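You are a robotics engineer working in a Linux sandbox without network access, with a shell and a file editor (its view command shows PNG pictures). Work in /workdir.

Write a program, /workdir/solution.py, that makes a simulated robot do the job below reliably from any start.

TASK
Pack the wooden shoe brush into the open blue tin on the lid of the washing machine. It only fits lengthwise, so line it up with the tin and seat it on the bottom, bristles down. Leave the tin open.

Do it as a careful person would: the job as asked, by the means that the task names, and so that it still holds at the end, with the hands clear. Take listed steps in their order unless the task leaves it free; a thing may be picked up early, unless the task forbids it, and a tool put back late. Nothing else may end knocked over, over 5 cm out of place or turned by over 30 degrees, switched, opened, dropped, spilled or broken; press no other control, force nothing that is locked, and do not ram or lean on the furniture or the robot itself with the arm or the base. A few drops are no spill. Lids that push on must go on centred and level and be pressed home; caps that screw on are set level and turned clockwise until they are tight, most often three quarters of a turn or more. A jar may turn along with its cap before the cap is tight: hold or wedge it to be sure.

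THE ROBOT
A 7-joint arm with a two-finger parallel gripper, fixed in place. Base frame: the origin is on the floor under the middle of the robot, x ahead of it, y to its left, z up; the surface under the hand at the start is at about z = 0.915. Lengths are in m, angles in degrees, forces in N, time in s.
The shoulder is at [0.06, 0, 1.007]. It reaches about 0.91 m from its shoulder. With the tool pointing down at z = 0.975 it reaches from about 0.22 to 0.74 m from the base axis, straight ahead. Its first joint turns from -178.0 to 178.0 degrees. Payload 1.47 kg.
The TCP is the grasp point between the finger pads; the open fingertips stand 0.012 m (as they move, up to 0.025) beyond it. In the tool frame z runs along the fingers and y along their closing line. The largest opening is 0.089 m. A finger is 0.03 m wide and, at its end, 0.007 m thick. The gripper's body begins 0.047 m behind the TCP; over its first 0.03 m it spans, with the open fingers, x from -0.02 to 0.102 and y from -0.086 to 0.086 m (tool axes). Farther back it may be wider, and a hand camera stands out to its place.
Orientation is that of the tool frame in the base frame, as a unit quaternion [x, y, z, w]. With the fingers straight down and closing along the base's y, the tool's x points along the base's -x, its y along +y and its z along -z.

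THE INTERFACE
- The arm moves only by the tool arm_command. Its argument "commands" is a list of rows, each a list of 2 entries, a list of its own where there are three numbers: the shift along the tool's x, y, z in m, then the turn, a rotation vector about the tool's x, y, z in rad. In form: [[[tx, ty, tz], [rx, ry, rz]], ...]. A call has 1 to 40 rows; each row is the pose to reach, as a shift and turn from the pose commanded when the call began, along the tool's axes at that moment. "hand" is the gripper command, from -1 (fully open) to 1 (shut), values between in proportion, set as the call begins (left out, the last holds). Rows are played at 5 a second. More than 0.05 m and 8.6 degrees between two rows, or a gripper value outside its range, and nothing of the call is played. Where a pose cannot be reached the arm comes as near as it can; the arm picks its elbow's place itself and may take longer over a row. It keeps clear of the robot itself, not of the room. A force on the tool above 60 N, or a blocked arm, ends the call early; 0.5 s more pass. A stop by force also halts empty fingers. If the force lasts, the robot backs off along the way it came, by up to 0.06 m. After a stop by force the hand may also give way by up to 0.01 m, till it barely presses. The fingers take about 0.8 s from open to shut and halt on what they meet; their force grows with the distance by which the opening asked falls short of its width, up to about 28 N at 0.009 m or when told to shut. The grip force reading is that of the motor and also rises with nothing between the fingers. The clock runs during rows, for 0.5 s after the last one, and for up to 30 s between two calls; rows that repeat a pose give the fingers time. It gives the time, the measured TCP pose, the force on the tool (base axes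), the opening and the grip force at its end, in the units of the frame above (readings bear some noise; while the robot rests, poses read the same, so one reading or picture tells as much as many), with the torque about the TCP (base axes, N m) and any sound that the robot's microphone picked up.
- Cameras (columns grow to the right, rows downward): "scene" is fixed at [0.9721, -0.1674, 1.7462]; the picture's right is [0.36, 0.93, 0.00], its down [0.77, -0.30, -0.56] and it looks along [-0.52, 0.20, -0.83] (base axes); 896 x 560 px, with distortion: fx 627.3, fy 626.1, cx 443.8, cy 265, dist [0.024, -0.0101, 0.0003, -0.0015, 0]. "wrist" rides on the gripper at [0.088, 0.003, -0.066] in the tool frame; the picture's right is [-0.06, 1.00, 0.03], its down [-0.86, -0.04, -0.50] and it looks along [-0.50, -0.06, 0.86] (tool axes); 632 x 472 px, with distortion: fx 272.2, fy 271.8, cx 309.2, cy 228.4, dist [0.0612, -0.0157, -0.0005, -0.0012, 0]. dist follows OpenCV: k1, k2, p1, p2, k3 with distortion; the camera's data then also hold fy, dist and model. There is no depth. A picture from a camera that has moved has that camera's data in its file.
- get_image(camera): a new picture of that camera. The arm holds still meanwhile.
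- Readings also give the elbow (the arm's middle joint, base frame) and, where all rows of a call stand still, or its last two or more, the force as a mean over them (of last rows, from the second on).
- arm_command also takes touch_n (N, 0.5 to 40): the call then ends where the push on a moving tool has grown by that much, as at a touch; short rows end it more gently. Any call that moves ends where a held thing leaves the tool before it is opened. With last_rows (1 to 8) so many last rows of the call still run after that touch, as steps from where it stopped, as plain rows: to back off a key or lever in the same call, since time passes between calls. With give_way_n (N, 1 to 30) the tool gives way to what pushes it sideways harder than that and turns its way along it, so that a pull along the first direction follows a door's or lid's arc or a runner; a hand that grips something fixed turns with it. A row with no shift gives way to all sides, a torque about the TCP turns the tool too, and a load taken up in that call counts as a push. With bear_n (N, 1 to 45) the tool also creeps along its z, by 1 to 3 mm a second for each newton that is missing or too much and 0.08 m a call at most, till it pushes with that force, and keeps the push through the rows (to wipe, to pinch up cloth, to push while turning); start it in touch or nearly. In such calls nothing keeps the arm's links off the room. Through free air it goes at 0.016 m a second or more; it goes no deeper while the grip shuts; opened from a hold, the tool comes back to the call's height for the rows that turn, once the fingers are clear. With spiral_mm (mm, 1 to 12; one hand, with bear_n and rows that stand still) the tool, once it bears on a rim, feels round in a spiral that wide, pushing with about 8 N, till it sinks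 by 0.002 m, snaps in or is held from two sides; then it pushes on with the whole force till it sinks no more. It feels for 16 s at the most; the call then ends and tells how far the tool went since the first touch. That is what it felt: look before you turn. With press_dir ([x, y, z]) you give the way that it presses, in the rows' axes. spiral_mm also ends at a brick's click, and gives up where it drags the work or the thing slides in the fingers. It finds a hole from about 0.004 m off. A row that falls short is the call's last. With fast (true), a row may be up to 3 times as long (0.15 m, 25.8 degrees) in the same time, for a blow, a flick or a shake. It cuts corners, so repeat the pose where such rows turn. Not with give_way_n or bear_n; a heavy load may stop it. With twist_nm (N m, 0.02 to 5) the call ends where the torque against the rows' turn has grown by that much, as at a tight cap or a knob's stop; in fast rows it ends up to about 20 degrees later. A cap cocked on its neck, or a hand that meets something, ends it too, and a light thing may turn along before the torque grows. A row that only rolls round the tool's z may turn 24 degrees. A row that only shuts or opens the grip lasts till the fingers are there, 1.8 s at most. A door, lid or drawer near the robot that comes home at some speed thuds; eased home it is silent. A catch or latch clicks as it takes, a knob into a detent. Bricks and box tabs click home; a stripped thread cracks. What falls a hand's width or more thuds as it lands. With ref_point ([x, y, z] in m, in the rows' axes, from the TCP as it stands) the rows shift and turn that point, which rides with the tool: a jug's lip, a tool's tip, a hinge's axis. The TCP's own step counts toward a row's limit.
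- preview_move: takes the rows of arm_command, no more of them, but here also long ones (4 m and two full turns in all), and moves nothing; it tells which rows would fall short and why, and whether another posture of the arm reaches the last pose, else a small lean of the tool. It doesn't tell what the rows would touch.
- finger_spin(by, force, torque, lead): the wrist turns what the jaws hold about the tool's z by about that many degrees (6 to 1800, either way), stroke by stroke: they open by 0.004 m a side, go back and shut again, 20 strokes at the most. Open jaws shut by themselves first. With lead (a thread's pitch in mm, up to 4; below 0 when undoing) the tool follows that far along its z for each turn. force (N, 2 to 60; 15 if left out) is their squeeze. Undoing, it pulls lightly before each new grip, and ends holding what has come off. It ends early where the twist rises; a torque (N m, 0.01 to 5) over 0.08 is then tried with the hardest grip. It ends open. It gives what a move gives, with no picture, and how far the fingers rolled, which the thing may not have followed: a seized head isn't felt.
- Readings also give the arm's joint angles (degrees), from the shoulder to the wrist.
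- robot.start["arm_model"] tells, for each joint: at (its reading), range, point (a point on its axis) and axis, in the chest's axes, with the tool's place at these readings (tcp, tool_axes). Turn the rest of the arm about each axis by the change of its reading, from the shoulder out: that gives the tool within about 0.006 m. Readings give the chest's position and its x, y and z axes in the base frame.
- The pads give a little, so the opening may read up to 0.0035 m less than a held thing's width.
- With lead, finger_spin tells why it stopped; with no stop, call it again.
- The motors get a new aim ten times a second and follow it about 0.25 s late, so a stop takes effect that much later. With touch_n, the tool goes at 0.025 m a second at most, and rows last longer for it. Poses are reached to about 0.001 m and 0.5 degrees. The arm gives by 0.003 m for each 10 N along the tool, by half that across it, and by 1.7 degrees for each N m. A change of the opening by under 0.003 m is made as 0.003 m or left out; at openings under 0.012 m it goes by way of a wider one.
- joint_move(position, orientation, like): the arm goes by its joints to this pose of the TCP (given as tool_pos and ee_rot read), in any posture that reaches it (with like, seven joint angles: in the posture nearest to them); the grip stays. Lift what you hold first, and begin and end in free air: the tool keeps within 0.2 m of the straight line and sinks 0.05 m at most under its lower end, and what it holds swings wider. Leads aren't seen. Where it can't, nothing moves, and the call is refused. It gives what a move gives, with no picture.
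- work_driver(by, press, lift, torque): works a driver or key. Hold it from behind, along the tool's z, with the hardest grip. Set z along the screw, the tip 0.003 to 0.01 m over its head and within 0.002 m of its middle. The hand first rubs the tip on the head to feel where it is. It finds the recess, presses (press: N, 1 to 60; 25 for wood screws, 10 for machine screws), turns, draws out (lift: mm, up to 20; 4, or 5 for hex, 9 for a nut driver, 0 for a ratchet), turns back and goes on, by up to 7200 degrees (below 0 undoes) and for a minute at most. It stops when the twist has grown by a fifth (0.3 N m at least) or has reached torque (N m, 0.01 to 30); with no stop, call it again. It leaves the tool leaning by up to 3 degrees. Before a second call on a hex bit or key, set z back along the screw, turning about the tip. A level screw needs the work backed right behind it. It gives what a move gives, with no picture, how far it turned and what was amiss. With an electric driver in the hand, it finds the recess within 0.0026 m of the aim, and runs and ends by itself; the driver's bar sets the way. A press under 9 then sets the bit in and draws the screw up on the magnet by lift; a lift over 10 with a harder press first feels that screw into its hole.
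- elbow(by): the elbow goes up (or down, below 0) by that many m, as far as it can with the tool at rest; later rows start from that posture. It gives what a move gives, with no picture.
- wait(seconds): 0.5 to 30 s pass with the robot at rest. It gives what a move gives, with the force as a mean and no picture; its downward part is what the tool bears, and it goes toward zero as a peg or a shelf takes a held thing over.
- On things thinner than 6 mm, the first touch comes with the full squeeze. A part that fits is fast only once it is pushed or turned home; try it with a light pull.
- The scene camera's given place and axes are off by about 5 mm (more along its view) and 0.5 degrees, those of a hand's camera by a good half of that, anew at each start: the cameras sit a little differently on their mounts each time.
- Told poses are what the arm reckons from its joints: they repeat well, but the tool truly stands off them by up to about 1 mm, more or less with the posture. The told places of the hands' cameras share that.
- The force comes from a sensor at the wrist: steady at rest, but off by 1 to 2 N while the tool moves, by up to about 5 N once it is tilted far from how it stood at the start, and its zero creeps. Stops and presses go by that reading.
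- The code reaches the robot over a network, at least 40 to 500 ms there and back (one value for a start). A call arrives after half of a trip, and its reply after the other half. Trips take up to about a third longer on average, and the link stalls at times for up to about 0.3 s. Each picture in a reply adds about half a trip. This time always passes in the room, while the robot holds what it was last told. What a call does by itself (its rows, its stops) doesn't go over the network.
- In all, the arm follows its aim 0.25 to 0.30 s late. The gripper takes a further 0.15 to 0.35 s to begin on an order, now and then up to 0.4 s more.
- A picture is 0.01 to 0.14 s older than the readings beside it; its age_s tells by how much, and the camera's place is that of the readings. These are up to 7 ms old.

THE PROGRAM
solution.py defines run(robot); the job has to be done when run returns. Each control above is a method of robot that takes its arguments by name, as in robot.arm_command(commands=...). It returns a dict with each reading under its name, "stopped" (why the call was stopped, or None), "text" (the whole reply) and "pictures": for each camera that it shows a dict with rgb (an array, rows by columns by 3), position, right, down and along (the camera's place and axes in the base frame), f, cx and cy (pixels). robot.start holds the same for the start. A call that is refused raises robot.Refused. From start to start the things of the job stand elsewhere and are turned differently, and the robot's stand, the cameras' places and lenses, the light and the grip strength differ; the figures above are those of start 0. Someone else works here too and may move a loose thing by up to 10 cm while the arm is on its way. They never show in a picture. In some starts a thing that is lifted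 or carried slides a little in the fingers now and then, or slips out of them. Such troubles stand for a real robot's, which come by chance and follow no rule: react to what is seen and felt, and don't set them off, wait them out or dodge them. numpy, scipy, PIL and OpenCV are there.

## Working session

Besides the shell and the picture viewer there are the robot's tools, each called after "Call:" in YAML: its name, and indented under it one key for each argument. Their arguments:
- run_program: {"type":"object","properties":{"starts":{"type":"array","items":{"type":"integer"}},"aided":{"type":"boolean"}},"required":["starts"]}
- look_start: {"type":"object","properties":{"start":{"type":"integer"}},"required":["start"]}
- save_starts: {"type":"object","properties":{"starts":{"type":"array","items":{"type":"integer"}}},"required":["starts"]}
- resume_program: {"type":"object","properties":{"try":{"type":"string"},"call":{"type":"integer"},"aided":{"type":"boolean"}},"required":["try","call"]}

Start 0 reads:
time: 0.0
tool_pos: [0.3748, 0.3061, 1.1809]
ee_rot: [0.0, 1.0, 0.0, 0.0]
force: [0.0, 0.0, 0.0]
moment: [0.0, 0.0, 0.0]
grip_width: 0.0888
gripper_force: 0.1
joint angles: [43.6, -3.4, 0.6, 85.3, 0.0, 98.1, -135.8]
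elbow: [0.0851, 0.0242, 1.3031]
chest position: [-0.0, -0.0, 1.007]
chest axes: [[1.0, 0.0, 0.0], [0.0, 1.0, 0.0], [0.0, 0.0, 1.0]]
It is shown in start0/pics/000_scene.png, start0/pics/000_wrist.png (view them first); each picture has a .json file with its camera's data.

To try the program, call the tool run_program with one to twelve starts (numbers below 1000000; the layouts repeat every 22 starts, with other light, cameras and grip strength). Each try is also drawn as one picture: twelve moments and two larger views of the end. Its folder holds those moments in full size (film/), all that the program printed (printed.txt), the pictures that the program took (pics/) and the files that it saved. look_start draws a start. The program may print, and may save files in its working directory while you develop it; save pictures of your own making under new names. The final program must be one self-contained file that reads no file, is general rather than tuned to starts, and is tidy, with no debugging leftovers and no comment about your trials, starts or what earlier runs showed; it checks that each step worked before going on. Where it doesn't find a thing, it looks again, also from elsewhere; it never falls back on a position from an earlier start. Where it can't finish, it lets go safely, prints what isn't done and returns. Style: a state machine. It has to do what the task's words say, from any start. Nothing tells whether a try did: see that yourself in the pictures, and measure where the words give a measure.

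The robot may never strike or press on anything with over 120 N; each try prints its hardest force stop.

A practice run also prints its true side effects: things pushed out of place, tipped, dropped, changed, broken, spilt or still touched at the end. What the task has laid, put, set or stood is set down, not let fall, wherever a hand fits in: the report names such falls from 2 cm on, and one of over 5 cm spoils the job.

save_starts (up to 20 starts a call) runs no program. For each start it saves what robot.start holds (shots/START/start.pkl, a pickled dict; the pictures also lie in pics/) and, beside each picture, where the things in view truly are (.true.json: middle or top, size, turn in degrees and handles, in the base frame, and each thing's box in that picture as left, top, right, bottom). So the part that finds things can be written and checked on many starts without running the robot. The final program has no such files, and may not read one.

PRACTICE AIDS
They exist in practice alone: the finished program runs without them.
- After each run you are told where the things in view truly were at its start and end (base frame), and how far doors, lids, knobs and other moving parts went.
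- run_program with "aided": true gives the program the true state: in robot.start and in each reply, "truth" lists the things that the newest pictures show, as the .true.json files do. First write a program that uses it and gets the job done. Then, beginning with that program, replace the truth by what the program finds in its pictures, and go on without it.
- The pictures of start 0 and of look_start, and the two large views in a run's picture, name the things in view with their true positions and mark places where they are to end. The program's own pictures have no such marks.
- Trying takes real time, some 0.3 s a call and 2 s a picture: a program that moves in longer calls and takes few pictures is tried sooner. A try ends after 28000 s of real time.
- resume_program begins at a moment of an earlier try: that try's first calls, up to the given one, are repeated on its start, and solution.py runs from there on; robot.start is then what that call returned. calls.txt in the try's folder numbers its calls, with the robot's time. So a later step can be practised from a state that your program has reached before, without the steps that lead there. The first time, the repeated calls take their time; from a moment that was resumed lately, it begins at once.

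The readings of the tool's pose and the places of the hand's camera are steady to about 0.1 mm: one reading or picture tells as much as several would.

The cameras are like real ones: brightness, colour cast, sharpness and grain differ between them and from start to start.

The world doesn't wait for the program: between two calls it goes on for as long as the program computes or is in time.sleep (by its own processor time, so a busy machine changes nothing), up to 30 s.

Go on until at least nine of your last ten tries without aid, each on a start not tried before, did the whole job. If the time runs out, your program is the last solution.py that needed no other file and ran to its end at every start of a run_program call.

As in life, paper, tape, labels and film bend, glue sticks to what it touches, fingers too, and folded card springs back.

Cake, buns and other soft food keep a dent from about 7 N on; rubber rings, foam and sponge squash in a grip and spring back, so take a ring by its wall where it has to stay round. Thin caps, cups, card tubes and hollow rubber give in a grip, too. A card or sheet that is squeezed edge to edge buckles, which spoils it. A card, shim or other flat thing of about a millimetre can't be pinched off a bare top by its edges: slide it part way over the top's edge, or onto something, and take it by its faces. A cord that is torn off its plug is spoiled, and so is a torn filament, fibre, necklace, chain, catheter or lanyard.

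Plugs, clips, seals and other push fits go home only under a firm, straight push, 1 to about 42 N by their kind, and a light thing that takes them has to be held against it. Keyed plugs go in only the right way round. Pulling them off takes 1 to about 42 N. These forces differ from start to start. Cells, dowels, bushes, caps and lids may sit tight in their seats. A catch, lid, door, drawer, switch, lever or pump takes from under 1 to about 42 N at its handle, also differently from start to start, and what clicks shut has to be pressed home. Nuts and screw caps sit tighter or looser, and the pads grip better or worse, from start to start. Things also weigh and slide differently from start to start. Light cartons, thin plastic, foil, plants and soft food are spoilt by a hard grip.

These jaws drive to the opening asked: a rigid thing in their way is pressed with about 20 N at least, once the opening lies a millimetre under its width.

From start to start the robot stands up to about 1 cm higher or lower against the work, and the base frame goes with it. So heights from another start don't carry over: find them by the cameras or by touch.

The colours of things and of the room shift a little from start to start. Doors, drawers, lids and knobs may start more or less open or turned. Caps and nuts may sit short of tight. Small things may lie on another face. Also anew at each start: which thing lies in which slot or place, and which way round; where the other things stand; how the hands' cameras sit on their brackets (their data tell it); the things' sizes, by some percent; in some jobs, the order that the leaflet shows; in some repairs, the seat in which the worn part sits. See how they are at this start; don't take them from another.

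```bash
cd /workdir; ls -laR . | head -50; cat start0/pics/*.json
```

```text
.:
total 16
drwxr-xr-x  4 agent agent 4096 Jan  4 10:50 .
drwxr-xr-x 22 root  root  4096 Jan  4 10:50 ..
drwxr-xr-x  2 agent agent 4096 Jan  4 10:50 pics
drwxr-xr-x  3 agent agent 4096 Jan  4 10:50 start0

./pics:
total 8
drwxr-xr-x 2 agent agent 4096 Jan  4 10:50 .
drwxr-xr-x 4 agent agent 4096 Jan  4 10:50 ..

./start0:
total 12
drwxr-xr-x 3 agent agent 4096 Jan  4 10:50 .
drwxr-xr-x 4 agent agent 4096 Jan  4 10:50 ..
drwxr-xr-x 2 agent agent 4096 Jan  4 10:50 pics

./start0/pics:
total 1008
drwxr-xr-x 2 agent agent   4096 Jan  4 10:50 .
drwxr-xr-x 3 agent agent   4096 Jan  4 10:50 ..
-rw-r--r-- 1 agent agent    276 Jan  1  1970 000_scene.json
-rw-r--r-- 1 agent agent 698775 Jan  1  1970 000_scene.png
-rw-r--r-- 1 agent agent    279 Jan  1  1970 000_wrist.json
-rw-r--r-- 1 agent agent 312261 Jan  1  1970 000_wrist.png
{"position": [0.9721, -0.1674, 1.7462], "right": [0.3589, 0.9334, 0.0], "down": [0.7742, -0.2977, -0.5586], "along": [-0.5214, 0.2004, -0.8295], "f": 627.3, "cx": 443.8, "cy": 265.0, "fy": 626.1, "dist": [0.024, -0.0101, 0.0003, -0.0015, 0], "model": "radial", "age_s": 0.083}{"position": [0.288, 0.3098, 1.2468], "right": [0.0613, 0.9975, -0.0327], "down": [0.8632, -0.0365, 0.5035], "along": [0.5012, -0.0592, -0.8634], "f": 272.2, "cx": 309.2, "cy": 228.4, "fy": 271.8, "dist": [0.0612, -0.0157, -0.0005, -0.0012, 0], "model": "radial", "age_s": 0.024}
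```

View /workdir/start0/pics/000_scene.png

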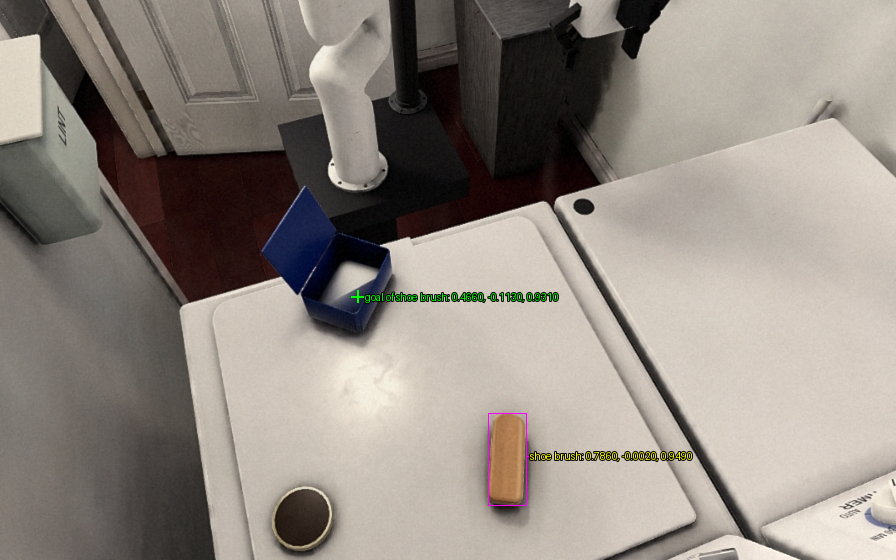

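View /workdir/start0/pics/000_wrist.png

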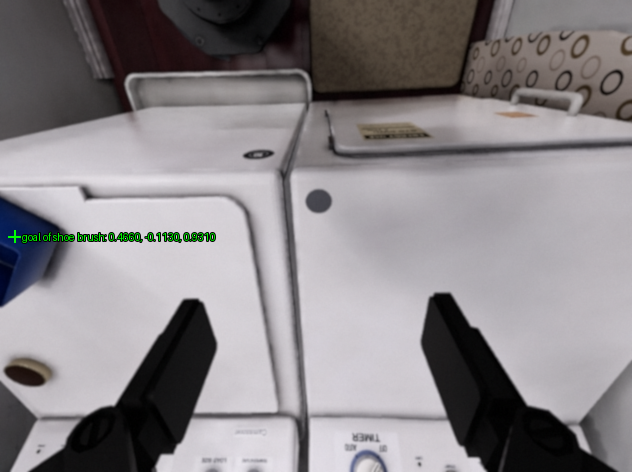

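Call:
save_starts:
  starts: [0,1,2,3,4,5,6,7,8,9,10,11]

```text
shots/0: start.pkl, pics/000_scene.true.json, pics/000_wrist.true.json
shots/1: start.pkl, pics/000_scene.true.json, pics/000_wrist.true.json
shots/2: start.pkl, pics/000_scene.true.json, pics/000_wrist.true.json
shots/3: start.pkl, pics/000_scene.true.json, pics/000_wrist.true.json
shots/4: start.pkl, pics/000_scene.true.json, pics/000_wrist.true.json
shots/5: start.pkl, pics/000_scene.true.json, pics/000_wrist.true.json
shots/6: start.pkl, pics/000_scene.true.json, pics/000_wrist.true.json
shots/7: start.pkl, pics/000_scene.true.json, pics/000_wrist.true.json
shots/8: start.pkl, pics/000_scene.true.json, pics/000_wrist.true.json
shots/9: start.pkl, pics/000_scene.true.json, pics/000_wrist.true.json
shots/10: start.pkl, pics/000_scene.true.json, pics/000_wrist.true.json
shots/11: start.pkl, pics/000_scene.true.json, pics/000_wrist.true.json
```

```bash
cd /workdir; ls -R shots | head -30; cat shots/0/pics/*.true.json; nproc; python3 -c "import cv2, scipy, numpy; print(cv2.__version__, scipy.__version__, numpy.__version__)"
```

```text
shots:
0
1
10
11
2
3
4
5
6
7
8
9

shots/0:
pics
start.pkl

shots/0/pics:
000_scene.json
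000_scene.png
000_scene.true.json
000_wrist.json
000_wrist.png
000_wrist.true.json

shots/1:
pics
start.pkl

{"time_s": 0.0, "things": [{"name": "shoe brush", "centre": [0.786, -0.002, 0.949], "size": [0.11, 0.042, 0.04], "yaw": 153.0, "tilt": 0, "foot_top_z": [0.929, 0.969], "box": [488, 413, 526, 505]}, {"name": "laces tin", "top": [0.466, -0.113, 0.931], "size": [0.108, 0.078], "yaw": 138.0}]}{"time_s": 0.0, "things": [{"name": "shoe brush", "centre": [0.786, -0.002, 0.949], "size": [0.11, 0.042, 0.04], "yaw": 153.0, "tilt": 0, "foot_top_z": [0.929, 0.969]}, {"name": "laces tin", "top": [0.466, -0.113, 0.931], "size": [0.108, 0.078], "yaw": 138.0}]}2
4.12.0 1.16.1 2.3.5
```

```bash
cd /workdir; for i in $(seq 0 11); do echo $i; cat shots/$i/pics/000_scene.true.json; echo; done; python3 -c "
import pickle
s=pickle.load(open('shots/0/start.pkl','rb'))
for k,v in s.items():
    if k!='pictures': print(k,v)
for c,p in s['pictures'].items():
    print(c,{k:(v if k!='rgb' else v.shape) for k,v in p.items()})
for i in range(12):
    s=pickle.load(open(f'shots/{i}/start.pkl','rb'))
    print(i,s['tool_pos'],s['ee_rot'],s['pictures']['scene']['position'],s['pictures']['scene']['along'],s['pictures']['scene']['f'],s['pictures']['wrist']['position'],s['pictures']['wrist']['along'],s['pictures']['wrist']['f'])
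"
python3 -c "
import cv2,numpy as np
ims=[cv2.resize(cv2.imread(f'shots/{i}/pics/000_scene.png'),None,fx=.7,fy=.7,interpolation=cv2.INTER_AREA) for i in range(12)]
cv2.imwrite('m.png',np.vstack([np.hstack(ims[r*3:r*3+3]) for r in range(4)]))
"
```

```text
0
{"time_s": 0.0, "things": [{"name": "shoe brush", "centre": [0.786, -0.002, 0.949], "size": [0.11, 0.042, 0.04], "yaw": 153.0, "tilt": 0, "foot_top_z": [0.929, 0.969], "box": [488, 413, 526, 505]}, {"name": "laces tin", "top": [0.466, -0.113, 0.931], "size": [0.108, 0.078], "yaw": 138.0}]}
1
{"time_s": 0.0, "things": [{"name": "shoe brush", "centre": [0.856, 0.119, 0.956], "size": [0.11, 0.042, 0.04], "yaw": -144.0, "tilt": 0, "foot_top_z": [0.936, 0.976], "box": [198, 397, 292, 503]}, {"name": "laces tin", "top": [0.547, 0.142, 0.938], "size": [0.108, 0.078], "yaw": 137.0}, {"name": "laces tin lid", "centre": [0.505, 0.096, 1.042], "handles": [[0.494, 0.084, 1.086]], "moves": "turns", "axis": [0.74, -0.68, 0.0], "pivot": [0.517, 0.108, 0.998], "now": 110.0, "shut_open": [0.0, 110.0], "box": [470, 215, 584, 308]}, {"name": "laces tin", "centre": [0.547, 0.142, 0.966], "size": [0.12, 0.09, 0.06], "yaw": 137.0, "tilt": 0, "foot_top_z": [0.936, 0.996], "box": [457, 297, 573, 399]}]}
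2
{"time_s": 0.0, "things": [{"name": "shoe brush", "centre": [0.791, 0.026, 0.944], "size": [0.11, 0.042, 0.04], "yaw": -8.0, "tilt": 0, "foot_top_z": [0.924, 0.964], "box": [175, 425, 296, 508]}]}
3
{"time_s": 0.0, "things": [{"name": "shoe brush", "centre": [0.789, 0.117, 0.947], "size": [0.11, 0.042, 0.04], "yaw": 46.0, "tilt": 0, "foot_top_z": [0.927, 0.967], "box": [188, 382, 291, 471]}, {"name": "laces tin", "top": [0.542, -0.025, 0.929], "size": [0.108, 0.078], "yaw": -41.0}, {"name": "laces tin lid", "centre": [0.582, 0.022, 1.034], "handles": [[0.593, 0.034, 1.077]], "moves": "turns", "axis": [-0.76, 0.65, 0.0], "pivot": [0.571, 0.009, 0.989], "now": 110.0, "shut_open": [0.0, 110.0], "box": [385, 271, 484, 370]}, {"name": "laces tin", "centre": [0.542, -0.025, 0.957], "size": [0.12, 0.09, 0.06], "yaw": -41.0, "tilt": 0, "foot_top_z": [0.927, 0.987], "box": [415, 283, 534, 400]}, {"name": "lint bin lid", "centre": [0.236, -0.472, 1.193], "handles": [[0.237, -0.429, 1.194]], "moves": "turns", "axis": [1.0, -0.01, 0.0], "pivot": [0.236, -0.517, 1.193], "now": -0.0, "shut_open": [0.0, 88.0], "box": [693, -7, 800, 24]}]}
4
{"time_s": 0.0, "things": [{"name": "shoe brush", "centre": [0.686, 0.12, 0.939], "size": [0.11, 0.042, 0.04], "yaw": -127.0, "tilt": 0, "foot_top_z": [0.919, 0.959], "box": [504, 470, 618, 529]}, {"name": "laces tin", "top": [0.532, 0.029, 0.921], "size": [0.108, 0.078], "yaw": 138.0}, {"name": "laces tin lid", "centre": [0.491, -0.017, 1.026], "handles": [[0.48, -0.029, 1.069]], "moves": "turns", "axis": [0.74, -0.67, 0.0], "pivot": [0.502, -0.005, 0.981], "now": 110.0, "shut_open": [0.0, 110.0], "box": [301, 304, 374, 454]}]}
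5
{"time_s": 0.0, "things": [{"name": "shoe brush", "centre": [0.786, 0.175, 0.946], "size": [0.11, 0.042, 0.04], "yaw": 28.0, "tilt": 0, "foot_top_z": [0.926, 0.966], "box": [227, 420, 332, 508]}, {"name": "laces tin", "top": [0.582, -0.086, 0.928], "size": [0.108, 0.078], "yaw": 77.0}, {"name": "lint bin lid", "centre": [0.24, -0.45, 1.193], "handles": [[0.238, -0.407, 1.193]], "moves": "turns", "axis": [1.0, 0.04, 0.0], "pivot": [0.242, -0.495, 1.192], "now": -0.0, "shut_open": [0.0, 88.0], "box": [640, -30, 717, -18]}, {"name": "laces tin lid", "centre": [0.521, -0.072, 1.033], "handles": [[0.506, -0.068, 1.076]], "moves": "turns", "axis": [-0.23, -0.97, 0.0], "pivot": [0.538, -0.076, 0.988], "now": 110.0, "shut_open": [0.0, 110.0], "box": [469, 178, 506, 290]}, {"name": "laces tin", "centre": [0.582, -0.086, 0.956], "size": [0.12, 0.09, 0.06], "yaw": 77.0, "tilt": 0, "foot_top_z": [0.926, 0.986], "box": [401, 223, 476, 318]}]}
6
{"time_s": 0.0, "things": [{"name": "shoe brush", "centre": [0.723, 0.155, 0.954], "size": [0.11, 0.042, 0.04], "yaw": -152.0, "tilt": 0, "foot_top_z": [0.934, 0.974], "box": [318, 414, 405, 515]}, {"name": "laces tin", "top": [0.528, 0.054, 0.936], "size": [0.108, 0.078], "yaw": 92.0}, {"name": "laces tin lid", "centre": [0.466, 0.052, 1.041], "handles": [[0.45, 0.051, 1.084]], "moves": "turns", "axis": [0.03, -1.0, 0.0], "pivot": [0.483, 0.052, 0.996], "now": 110.0, "shut_open": [0.0, 110.0], "box": [474, 207, 558, 325]}, {"name": "laces tin", "centre": [0.528, 0.054, 0.964], "size": [0.12, 0.09, 0.06], "yaw": 92.0, "tilt": 0, "foot_top_z": [0.934, 0.994], "box": [417, 275, 527, 388]}, {"name": "washer lid", "centre": [0.65, -0.043, 0.929], "handles": [[0.38, -0.048, 0.931]], "moves": "turns", "axis": [-0.02, 1.0, 0.0], "pivot": [0.91, -0.038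, 0.932], "now": -0.0, "shut_open": [0.0, 100.0], "box": [99, 187, 628, 579]}]}
7
{"time_s": 0.0, "things": [{"name": "shoe brush", "centre": [0.681, 0.145, 0.951], "size": [0.11, 0.042, 0.04], "yaw": -131.0, "tilt": 0, "foot_top_z": [0.931, 0.971], "box": [350, 403, 410, 498]}, {"name": "laces tin", "top": [0.506, -0.144, 0.933], "size": [0.108, 0.078], "yaw": 124.0}, {"name": "laces tin lid", "centre": [0.455, -0.179, 1.038], "handles": [[0.442, -0.188, 1.081]], "moves": "turns", "axis": [0.57, -0.82, 0.0], "pivot": [0.469, -0.169, 0.993], "now": 110.0, "shut_open": [0.0, 110.0], "box": [403, 137, 482, 222]}, {"name": "laces tin", "centre": [0.506, -0.144, 0.961], "size": [0.12, 0.09, 0.06], "yaw": 124.0, "tilt": 0, "foot_top_z": [0.931, 0.991], "box": [372, 197, 468, 285]}, {"name": "lint bin lid", "centre": [0.239, -0.44, 1.197], "handles": [[0.237, -0.397, 1.198]], "moves": "turns", "axis": [1.0, 0.04, 0.0], "pivot": [0.24, -0.485, 1.197], "now": -0.0, "shut_open": [0.0, 88.0], "box": [443, -12, 473, -4]}]}
8
{"time_s": 0.0, "things": [{"name": "shoe brush", "centre": [0.804, -0.022, 0.957], "size": [0.11, 0.042, 0.04], "yaw": -180.0, "tilt": 0, "foot_top_z": [0.937, 0.977], "box": [432, 405, 485, 501]}, {"name": "laces tin", "top": [0.516, 0.036, 0.939], "size": [0.108, 0.078], "yaw": -38.0}, {"name": "laces tin lid", "centre": [0.554, 0.084, 1.043], "handles": [[0.564, 0.097, 1.087]], "moves": "turns", "axis": [-0.78, 0.62, 0.0], "pivot": [0.544, 0.071, 0.999], "now": 110.0, "shut_open": [0.0, 110.0], "box": [458, 188, 518, 286]}, {"name": "laces tin", "centre": [0.516, 0.036, 0.967], "size": [0.12, 0.09, 0.06], "yaw": -38.0, "tilt": 0, "foot_top_z": [0.937, 0.997], "box": [401, 207, 488, 306]}]}
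9
{"time_s": 0.0, "things": [{"name": "shoe brush", "centre": [0.515, -0.053, 0.951], "size": [0.11, 0.042, 0.04], "yaw": 117.0, "tilt": 0, "foot_top_z": [0.931, 0.971], "box": [308, 385, 377, 496]}, {"name": "laces tin", "top": [0.572, -0.228, 0.933], "size": [0.108, 0.078], "yaw": -44.0}, {"name": "lint bin lid", "centre": [0.212, -0.521, 1.197], "handles": [[0.214, -0.478, 1.198]], "moves": "turns", "axis": [1.0, -0.04, 0.0], "pivot": [0.21, -0.566, 1.197], "now": -0.0, "shut_open": [0.0, 88.0], "box": [548, -17, 662, 24]}]}
10
{"time_s": 0.0, "things": [{"name": "shoe brush", "centre": [0.619, -0.037, 0.946], "size": [0.11, 0.042, 0.04], "yaw": 133.0, "tilt": 0, "foot_top_z": [0.926, 0.966], "box": [282, 337, 357, 393]}, {"name": "laces tin", "top": [0.617, -0.235, 0.928], "size": [0.108, 0.078], "yaw": 106.0}]}
11
{"time_s": 0.0, "things": [{"name": "shoe brush", "centre": [0.741, 0.078, 0.944], "size": [0.11, 0.042, 0.04], "yaw": -141.0, "tilt": 0, "foot_top_z": [0.924, 0.964], "box": [408, 405, 440, 490]}, {"name": "laces tin lid", "centre": [0.487, -0.148, 1.031], "handles": [[0.488, -0.132, 1.074]], "moves": "turns", "axis": [-1.0, 0.03, 0.0], "pivot": [0.487, -0.165, 0.986], "now": 110.0, "shut_open": [0.0, 110.0], "box": [379, 192, 437, 264]}, {"name": "lint bin lid", "centre": [0.163, -0.522, 1.19], "handles": [[0.163, -0.479, 1.191]], "moves": "turns", "axis": [1.0, 0.0, 0.0], "pivot": [0.163, -0.567, 1.19], "now": -0.0, "shut_open": [0.0, 88.0], "box": [300, -18, 399, 21]}, {"name": "laces tin", "centre": [0.485, -0.21, 0.954], "size": [0.12, 0.09, 0.06], "yaw": -2.0, "tilt": 0, "foot_top_z": [0.924, 0.984], "box": [342, 203, 424, 282]}, {"name": "open polish tin", "centre": [0.62, -0.218, 0.931], "size": [0.072, 0.072, 0.014], "yaw": 0.0, "tilt": 0, "foot_top_z":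 [0.924, 0.938], "box": [310, 278, 354, 316]}]}
stopped None
text time: 0.0
tool_pos: [0.3748, 0.3061, 1.1809]
ee_rot: [0.0, 1.0, 0.0, 0.0]
force: [0.0, 0.0, 0.0]
moment: [0.0, 0.0, 0.0]
grip_width: 0.0888
gripper_force: 0.1
joint angles: [43.6, -3.4, 0.6, 85.3, 0.0, 98.1, -135.8]
elbow: [0.0851, 0.0242, 1.3031]
chest position: [-0.0, -0.0, 1.007]
chest axes: [[1.0, 0.0, 0.0], [0.0, 1.0, 0.0], [0.0, 0.0, 1.0]]
time 0.0
tool_pos [0.3748, 0.3061, 1.1809]
ee_rot [0.0, 1.0, 0.0, 0.0]
force [0.0, 0.0, 0.0]
moment [0.0, 0.0, 0.0]
grip_width 0.0888
gripper_force 0.1
joint angles [43.6, -3.4, 0.6, 85.3, 0.0, 98.1, -135.8]
elbow [0.0851, 0.0242, 1.3031]
chest position [-0.0, -0.0, 1.007]
chest axes [[1.0, 0.0, 0.0], [0.0, 1.0, 0.0], [0.0, 0.0, 1.0]]
arm_model {'at': [43.57, -3.44, 0.63, 85.33, 0.0, 98.12, -135.76], 'range': [[-175.0, 175.0], [-116.0, 118.0], [-175.0, 175.0], [-3.0, 181.0], [-175.0, 175.0], [-95.0, 178.0], [-175.0, 175.0]], 'point': [[0.06, 0.0, 0.0], [0.06, 0.0, 0.0], [0.0473, -0.0121, 0.2925], [0.0848, 0.0244, 0.2956], [0.32, 0.2532, 0.4207], [0.32, 0.2532, 0.4207], [0.3745, 0.3062, 0.3237]], 'axis': [[0.0, 0.0, 1.0], [-0.6892, 0.7245, 0.0], [-0.0435, -0.0414, 0.9982], [-0.6971, 0.7169, -0.0007], [0.7097, 0.6902, 0.1411], [-0.6971, 0.7169, -0.0006], [0.0004, -0.0005, -1.0]], 'slides': [False, False, False, False, False, False, False], 'tcp': [0.3746, 0.3061, 0.1739], 'tool_axes': [[-1.0, 0.0007, -0.0004], [0.0007, 1.0, -0.0005], [0.0004, -0.0005, -1.0]]}
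scene {'position': array([ 0.9721, -0.1674,  1.7462]), 'right': array([0.3589, 0.9334, 0.    ]), 'down': array([ 0.7742, -0.2977, -0.5586]), 'along': array([-0.5214,  0.2004, -0.8295]), 'f': 627.3, 'cx': 443.8, 'cy': 265.0, 'fy': 626.1, 'dist': array([ 0.024 , -0.0101,  0.0003, -0.0015,  0.    ]), 'model': 'radial', 'age_s': 0.083, 'rgb': (560, 896, 3)}
wrist {'position': array([0.288 , 0.3098, 1.2468]), 'right': array([ 0.0613,  0.9975, -0.0327]), 'down': array([ 0.8632, -0.0365,  0.5035]), 'along': array([ 0.5012, -0.0592, -0.8634]), 'f': 272.2, 'cx': 309.2, 'cy': 228.4, 'fy': 271.8, 'dist': array([ 0.0612, -0.0157, -0.0005, -0.0012,  0.    ]), 'model': 'radial', 'age_s': 0.024, 'rgb': (472, 632, 3)}
0 [0.3748, 0.3061, 1.1809] [0.0, 1.0, 0.0, 0.0] [ 0.9721 -0.1674  1.7462] [-0.5214  0.2004 -0.8295] 627.3 [0.288  0.3098 1.2468] [ 0.5012 -0.0592 -0.8634] 272.2
1 [0.3325, 0.1709, 1.1747] [0.0, 1.0, 0.0, 0.0] [0.9571 0.6628 1.5626] [-0.4072 -0.6687 -0.6221] 760.0 [0.2437 0.177  1.2385] [ 4.544e-01  7.000e-04 -8.908e-01] 304.0
2 [0.302, 0.106, 1.2388] [-0.002, 1.0, -0.002, 0.0] [0.8392 0.5326 1.5555] [-0.3796 -0.673  -0.6348] 745.1 [0.2197 0.1061 1.3028] [ 0.5042 -0.0663 -0.8611] 326.5
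3 [0.3757, -0.1413, 1.2151] [0.0, 1.0, 0.0, 0.0] [0.5102 0.6017 1.6191] [ 0.0682 -0.7363 -0.6732] 745.1 [ 0.2851 -0.1469  1.2825] [ 0.4486  0.0286 -0.8933] 290.6
4 [0.2771, 0.2766, 1.2301] [0.001, 1.0, 0.0, 0.0] [ 0.9698 -0.2026  1.58  ] [-0.6449  0.4204 -0.6382] 714.4 [0.1874 0.2735 1.2986] [ 0.4839 -0.0114 -0.8751] 307.4
5 [0.3596, -0.2579, 1.1834] [0.0, 1.0, -0.001, 0.0] [0.6552 0.567  1.6608] [-0.0712 -0.6771 -0.7325] 699.3 [ 0.2737 -0.252   1.2513] [ 0.4858 -0.0186 -0.8739] 269.4
6 [0.375, 0.0026, 1.2524] [0.001, 1.0, -0.001, 0.0] [0.8473 0.5733 1.5816] [-0.3928 -0.6307 -0.6692] 695.8 [0.2915 0.0019 1.3174] [ 0.5271  0.0558 -0.8479] 312.3
7 [0.3791, -0.0971, 1.2469] [0.001, 1.0, 0.0, 0.0] [0.7294 0.4831 1.6696] [-0.2757 -0.5751 -0.7702] 631.2 [ 0.2917 -0.0956  1.3164] [ 0.5191 -0.0251 -0.8544] 276.3
8 [0.3198, 0.0123, 1.1776] [0.0, 1.0, 0.001, -0.001] [ 1.0516 -0.096   1.6893] [-0.5674  0.1406 -0.8113] 611.8 [0.2333 0.0093 1.2462] [ 0.4679 -0.0361 -0.883 ] 325.3
9 [0.196, -0.339, 1.2128] [-0.001, 1.0, 0.0, 0.001] [0.3863 0.3814 1.6085] [ 0.044  -0.7192 -0.6934] 767.6 [ 0.1125 -0.3414  1.2761] [ 0.5745  0.028  -0.818 ] 329.5
10 [0.2998, 0.114, 1.1906] [0.0, 1.0, 0.0, 0.0] [0.7352 0.6474 1.8639] [-0.2638 -0.6489 -0.7137] 783.1 [0.2112 0.1196 1.2579] [ 0.5735  0.0675 -0.8164] 311.4
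11 [0.2705, -0.2528, 1.1505] [0.001, 1.0, -0.001, 0.0] [0.944  0.2772 1.6902] [-0.5039 -0.354  -0.7879] 534.4 [ 0.184  -0.2501  1.2166] [ 0.5079  0.0501 -0.8599] 331.3
```

View /workdir/m.png

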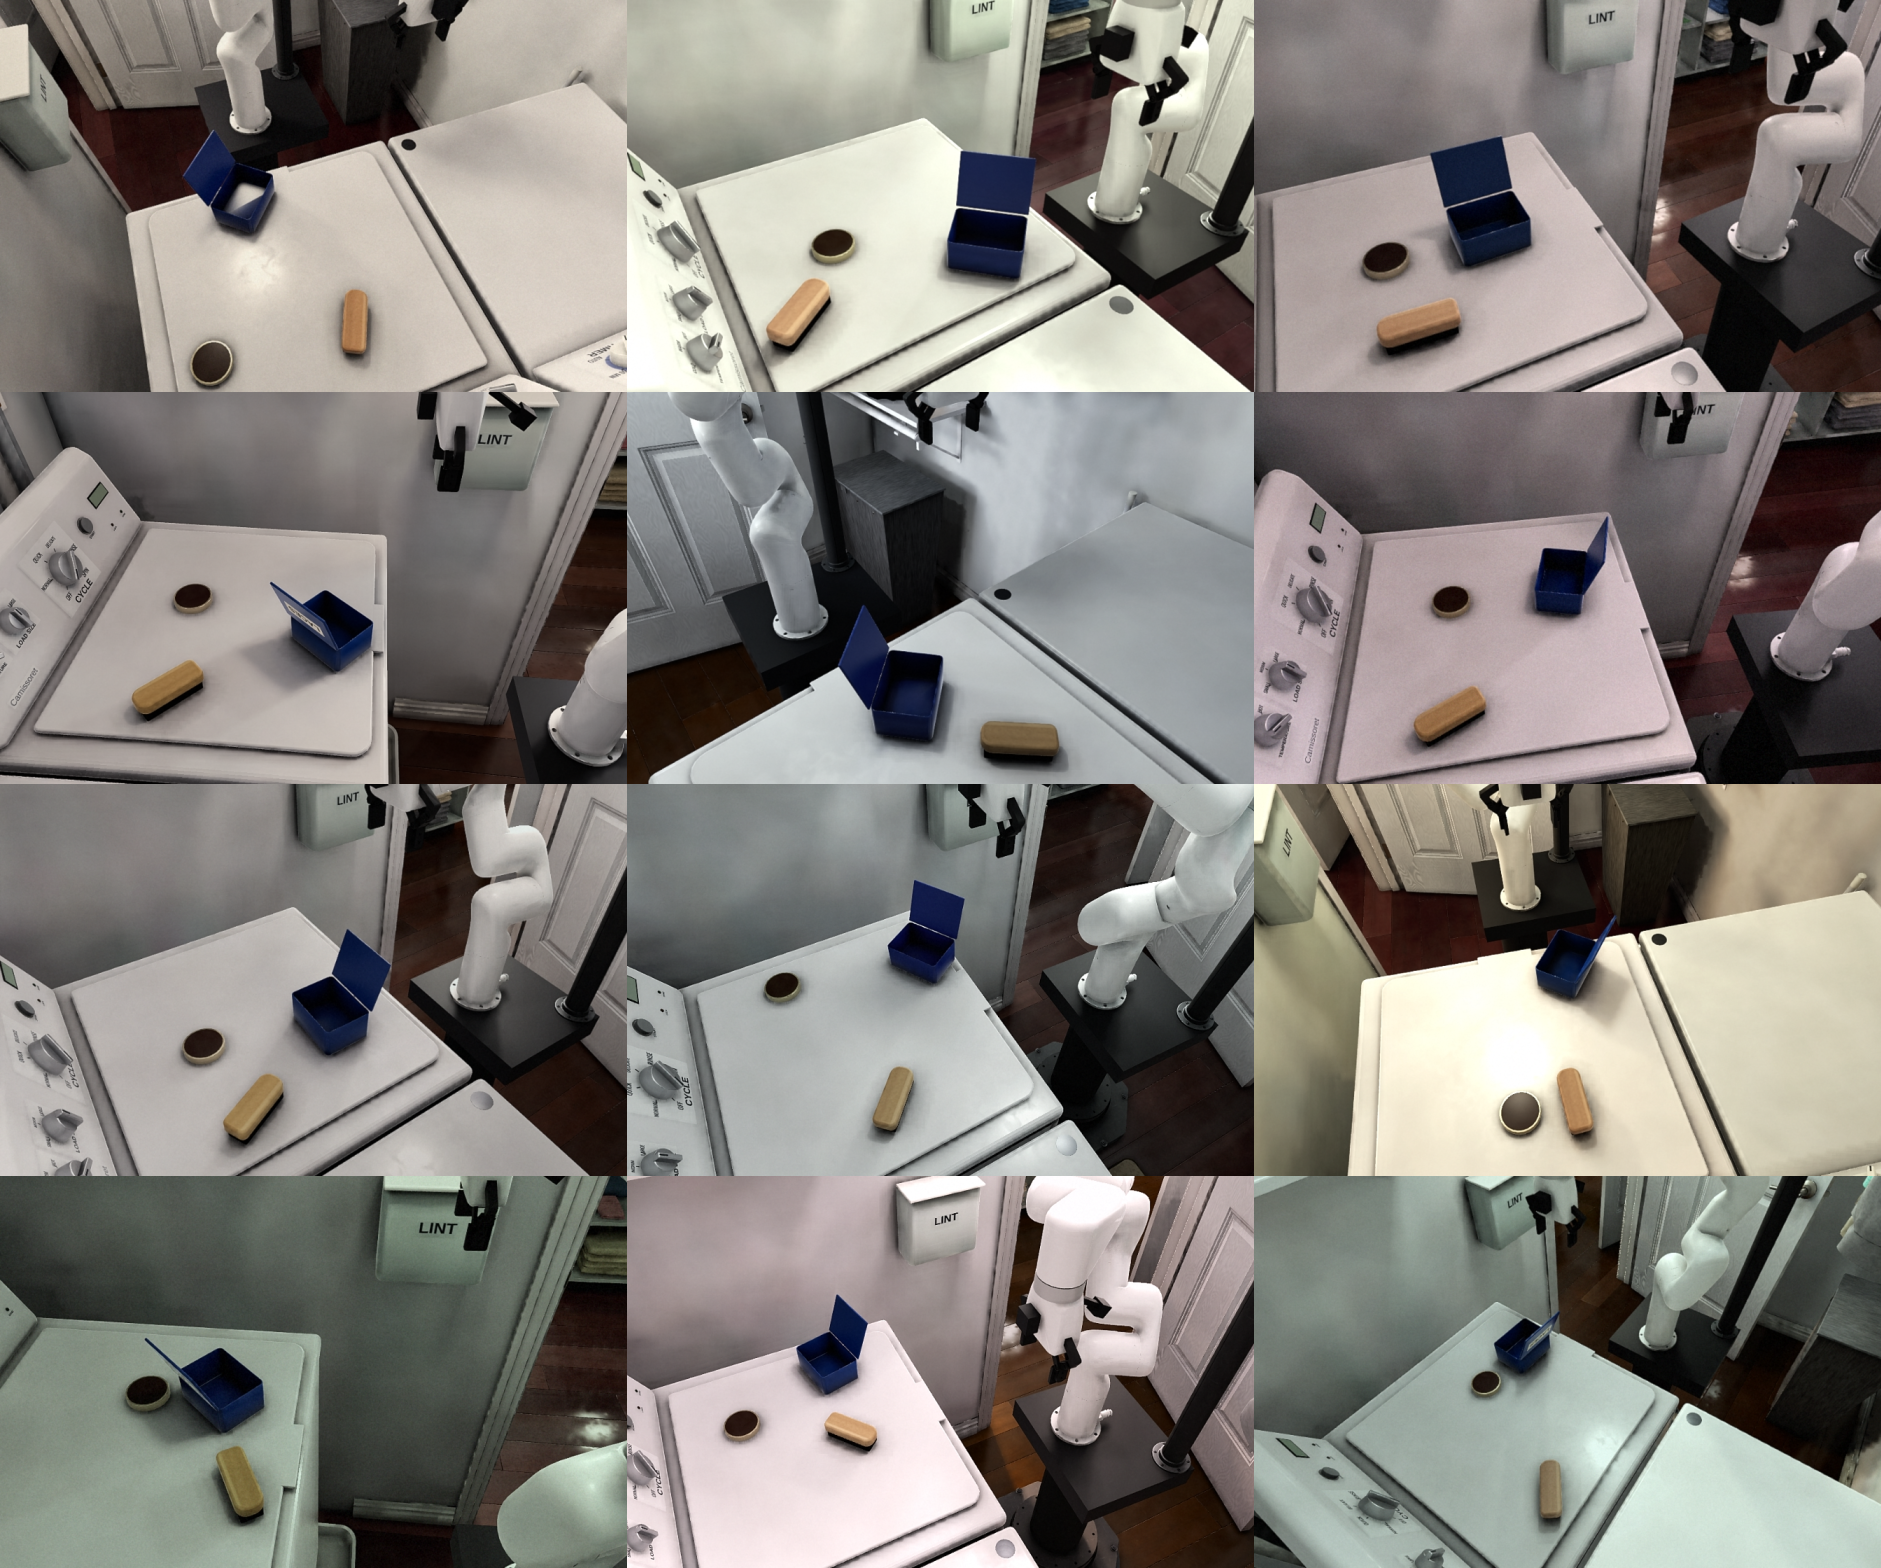

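Call:
save_starts:
  starts: [12,13,14,15,16,17,18,19,20,21,22,23,24,25,26,27,28,29,30,31]

```text
shots/12: start.pkl, pics/000_scene.true.json, pics/000_wrist.true.json
shots/13: start.pkl, pics/000_scene.true.json, pics/000_wrist.true.json
shots/14: start.pkl, pics/000_scene.true.json, pics/000_wrist.true.json
shots/15: start.pkl, pics/000_scene.true.json, pics/000_wrist.true.json
shots/16: start.pkl, pics/000_scene.true.json, pics/000_wrist.true.json
shots/17: start.pkl, pics/000_scene.true.json, pics/000_wrist.true.json
shots/18: start.pkl, pics/000_scene.true.json, pics/000_wrist.true.json
shots/19: start.pkl, pics/000_scene.true.json, pics/000_wrist.true.json
shots/20: start.pkl, pics/000_scene.true.json, pics/000_wrist.true.json
shots/21: start.pkl, pics/000_scene.true.json, pics/000_wrist.true.json
shots/22: start.pkl, pics/000_scene.true.json, pics/000_wrist.true.json
shots/23: start.pkl, pics/000_scene.true.json, pics/000_wrist.true.json
shots/24: start.pkl, pics/000_scene.true.json, pics/000_wrist.true.json
shots/25: start.pkl, pics/000_scene.true.json, pics/000_wrist.true.json
shots/26: start.pkl, pics/000_scene.true.json, pics/000_wrist.true.json
shots/27: start.pkl, pics/000_scene.true.json, pics/000_wrist.true.json
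shots/28: start.pkl, pics/000_scene.true.json, pics/000_wrist.true.json
shots/29: start.pkl, pics/000_scene.true.json, pics/000_wrist.true.json
shots/30: start.pkl, pics/000_scene.true.json, pics/000_wrist.true.json
shots/31: start.pkl, pics/000_scene.true.json, pics/000_wrist.true.json
```

```bash
cd /workdir; cat > tr.py <<'E'
import json,sys,glob,numpy as np
for i in sorted(int(p.split('/')[-1]) for p in glob.glob('shots/*')):
    t=[]
    for c in ('scene','wrist'): t+=json.load(open(f'shots/{i}/pics/000_{c}.true.json'))['things']
    b=[x for x in t if x['name']=='shoe brush'][0]
    n=[x for x in t if x['name']=='laces tin']
    c=b['centre']; r=np.hypot(c[0]-.06,c[1]); az=np.degrees(np.arctan2(c[1],c[0]-.06))
    s=''
    if n:
        n=n[0]; p=n.get('top',n.get('centre')); s=f"{p} {n['size']} {n['yaw']} r={np.hypot(p[0]-.06,p[1]):.3f} rel={(n['yaw']-np.degrees(np.arctan2(p[1],p[0]-.06))+180)%360-180:.0f}"
    print(i,c,b['size'],b['yaw'],b['tilt'],f"r={r:.3f} rel={(b['yaw']-az+90)%180-90:.0f} |",s)
E
python3 tr.py
python3 -c "
import cv2,numpy as np
ims=[cv2.resize(cv2.imread(f'shots/{i}/pics/000_scene.png'),None,fx=.7,fy=.7,interpolation=cv2.INTER_AREA) for i in range(12,24)]
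cv2.imwrite('m.png',np.vstack([np.hstack(ims[r*3:r*3+3]) for r in range(4)]))
"
```

```text
0 [0.786, -0.002, 0.949] [0.11, 0.042, 0.04] 153.0 0 r=0.726 rel=-27 | [0.466, -0.113, 0.931] [0.108, 0.078] 138.0 r=0.421 rel=154
1 [0.856, 0.119, 0.956] [0.11, 0.042, 0.04] -144.0 0 r=0.805 rel=27 | [0.547, 0.142, 0.938] [0.108, 0.078] 137.0 r=0.507 rel=121
2 [0.791, 0.026, 0.944] [0.11, 0.042, 0.04] -8.0 0 r=0.731 rel=-10 | 
3 [0.789, 0.117, 0.947] [0.11, 0.042, 0.04] 46.0 0 r=0.738 rel=37 | [0.542, -0.025, 0.929] [0.108, 0.078] -41.0 r=0.483 rel=-38
4 [0.686, 0.12, 0.939] [0.11, 0.042, 0.04] -127.0 0 r=0.637 rel=42 | [0.532, 0.029, 0.921] [0.108, 0.078] 138.0 r=0.473 rel=134
5 [0.786, 0.175, 0.946] [0.11, 0.042, 0.04] 28.0 0 r=0.747 rel=14 | [0.582, -0.086, 0.928] [0.108, 0.078] 77.0 r=0.529 rel=86
6 [0.723, 0.155, 0.954] [0.11, 0.042, 0.04] -152.0 0 r=0.681 rel=15 | [0.528, 0.054, 0.936] [0.108, 0.078] 92.0 r=0.471 rel=85
7 [0.681, 0.145, 0.951] [0.11, 0.042, 0.04] -131.0 0 r=0.638 rel=36 | [0.506, -0.144, 0.933] [0.108, 0.078] 124.0 r=0.469 rel=142
8 [0.804, -0.022, 0.957] [0.11, 0.042, 0.04] -180.0 0 r=0.744 rel=2 | [0.516, 0.036, 0.939] [0.108, 0.078] -38.0 r=0.457 rel=-43
9 [0.515, -0.053, 0.951] [0.11, 0.042, 0.04] 117.0 0 r=0.458 rel=-56 | [0.572, -0.228, 0.933] [0.108, 0.078] -44.0 r=0.560 rel=-20
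10 [0.619, -0.037, 0.946] [0.11, 0.042, 0.04] 133.0 0 r=0.560 rel=-43 | [0.617, -0.235, 0.928] [0.108, 0.078] 106.0 r=0.605 rel=129
11 [0.741, 0.078, 0.944] [0.11, 0.042, 0.04] -141.0 0 r=0.685 rel=32 | [0.485, -0.21, 0.954] [0.12, 0.09, 0.06] -2.0 r=0.474 rel=24
12 [0.698, 0.164, 0.945] [0.11, 0.042, 0.04] -151.0 0 r=0.659 rel=15 | [0.579, -0.084, 0.927] [0.108, 0.078] -45.0 r=0.526 rel=-36
13 [0.896, -0.113, 0.94] [0.11, 0.042, 0.04] -12.0 0 r=0.844 rel=-4 | [0.523, -0.284, 0.922] [0.108, 0.078] -57.0 r=0.543 rel=-25
14 [0.822, 0.012, 0.944] [0.11, 0.042, 0.04] -74.0 0 r=0.762 rel=-75 | [0.672, -0.008, 0.926] [0.108, 0.078] 175.0 r=0.612 rel=176
15 [0.87, -0.123, 0.95] [0.11, 0.042, 0.04] 41.0 0 r=0.819 rel=50 | [0.515, 0.113, 0.932] [0.108, 0.078] 118.0 r=0.469 rel=104
16 [0.732, 0.06, 0.951] [0.11, 0.042, 0.04] 76.0 0 r=0.675 rel=71 | [0.589, -0.194, 0.933] [0.108, 0.078] 174.0 r=0.563 rel=-166
17 [0.837, 0.054, 0.955] [0.11, 0.042, 0.04] -52.0 0 r=0.779 rel=-56 | [0.517, 0.075, 0.937] [0.108, 0.078] 179.0 r=0.463 rel=170
18 [0.899, 0.036, 0.956] [0.11, 0.042, 0.04] -47.0 0 r=0.840 rel=-49 | [0.603, -0.145, 0.966] [0.12, 0.09, 0.06] 165.0 r=0.562 rel=180
19 [0.698, 0.003, 0.956] [0.11, 0.042, 0.04] -88.0 0 r=0.638 rel=-88 | [0.438, -0.029, 0.938] [0.108, 0.078] 173.0 r=0.379 rel=177
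20 [0.733, 0.005, 0.945] [0.11, 0.042, 0.04] 131.0 0 r=0.673 rel=-49 | [0.53, -0.078, 0.927] [0.108, 0.078] 59.0 r=0.476 rel=68
21 [0.77, 0.112, 0.949] [0.11, 0.042, 0.04] -45.0 0 r=0.719 rel=-54 | [0.517, 0.112, 0.931] [0.108, 0.078] 64.0 r=0.471 rel=50
22 [0.786, -0.002, 0.949] [0.11, 0.042, 0.04] 153.0 0 r=0.726 rel=-27 | [0.466, -0.114, 0.931] [0.108, 0.078] 138.0 r=0.422 rel=154
23 [0.856, 0.119, 0.956] [0.11, 0.042, 0.04] -144.0 0 r=0.805 rel=27 | [0.547, 0.142, 0.938] [0.108, 0.078] 137.0 r=0.507 rel=121
24 [0.791, 0.026, 0.944] [0.11, 0.042, 0.04] -8.0 0 r=0.731 rel=-10 | [0.63, -0.105, 0.926] [0.108, 0.078] 176.0 r=0.580 rel=-174
25 [0.789, 0.117, 0.947] [0.11, 0.042, 0.04] 46.0 0 r=0.738 rel=37 | [0.542, -0.025, 0.929] [0.108, 0.078] -41.0 r=0.483 rel=-38
26 [0.686, 0.12, 0.939] [0.11, 0.042, 0.04] -127.0 0 r=0.637 rel=42 | [0.532, 0.029, 0.921] [0.108, 0.078] 138.0 r=0.473 rel=134
27 [0.786, 0.175, 0.946] [0.11, 0.042, 0.04] 28.0 0 r=0.747 rel=14 | [0.582, -0.086, 0.928] [0.108, 0.078] 77.0 r=0.529 rel=86
28 [0.723, 0.155, 0.954] [0.11, 0.042, 0.04] -152.0 0 r=0.681 rel=15 | [0.528, 0.054, 0.936] [0.108, 0.078] 92.0 r=0.471 rel=85
29 [0.681, 0.145, 0.951] [0.11, 0.042, 0.04] -131.0 0 r=0.638 rel=36 | 
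30 [0.804, -0.022, 0.957] [0.11, 0.042, 0.04] -180.0 0 r=0.744 rel=2 | [0.516, 0.036, 0.939] [0.108, 0.078] -38.0 r=0.457 rel=-43
31 [0.515, -0.053, 0.951] [0.11, 0.042, 0.04] 117.0 0 r=0.458 rel=-56 | [0.572, -0.228, 0.933] [0.108, 0.078] -44.0 r=0.560 rel=-20
```

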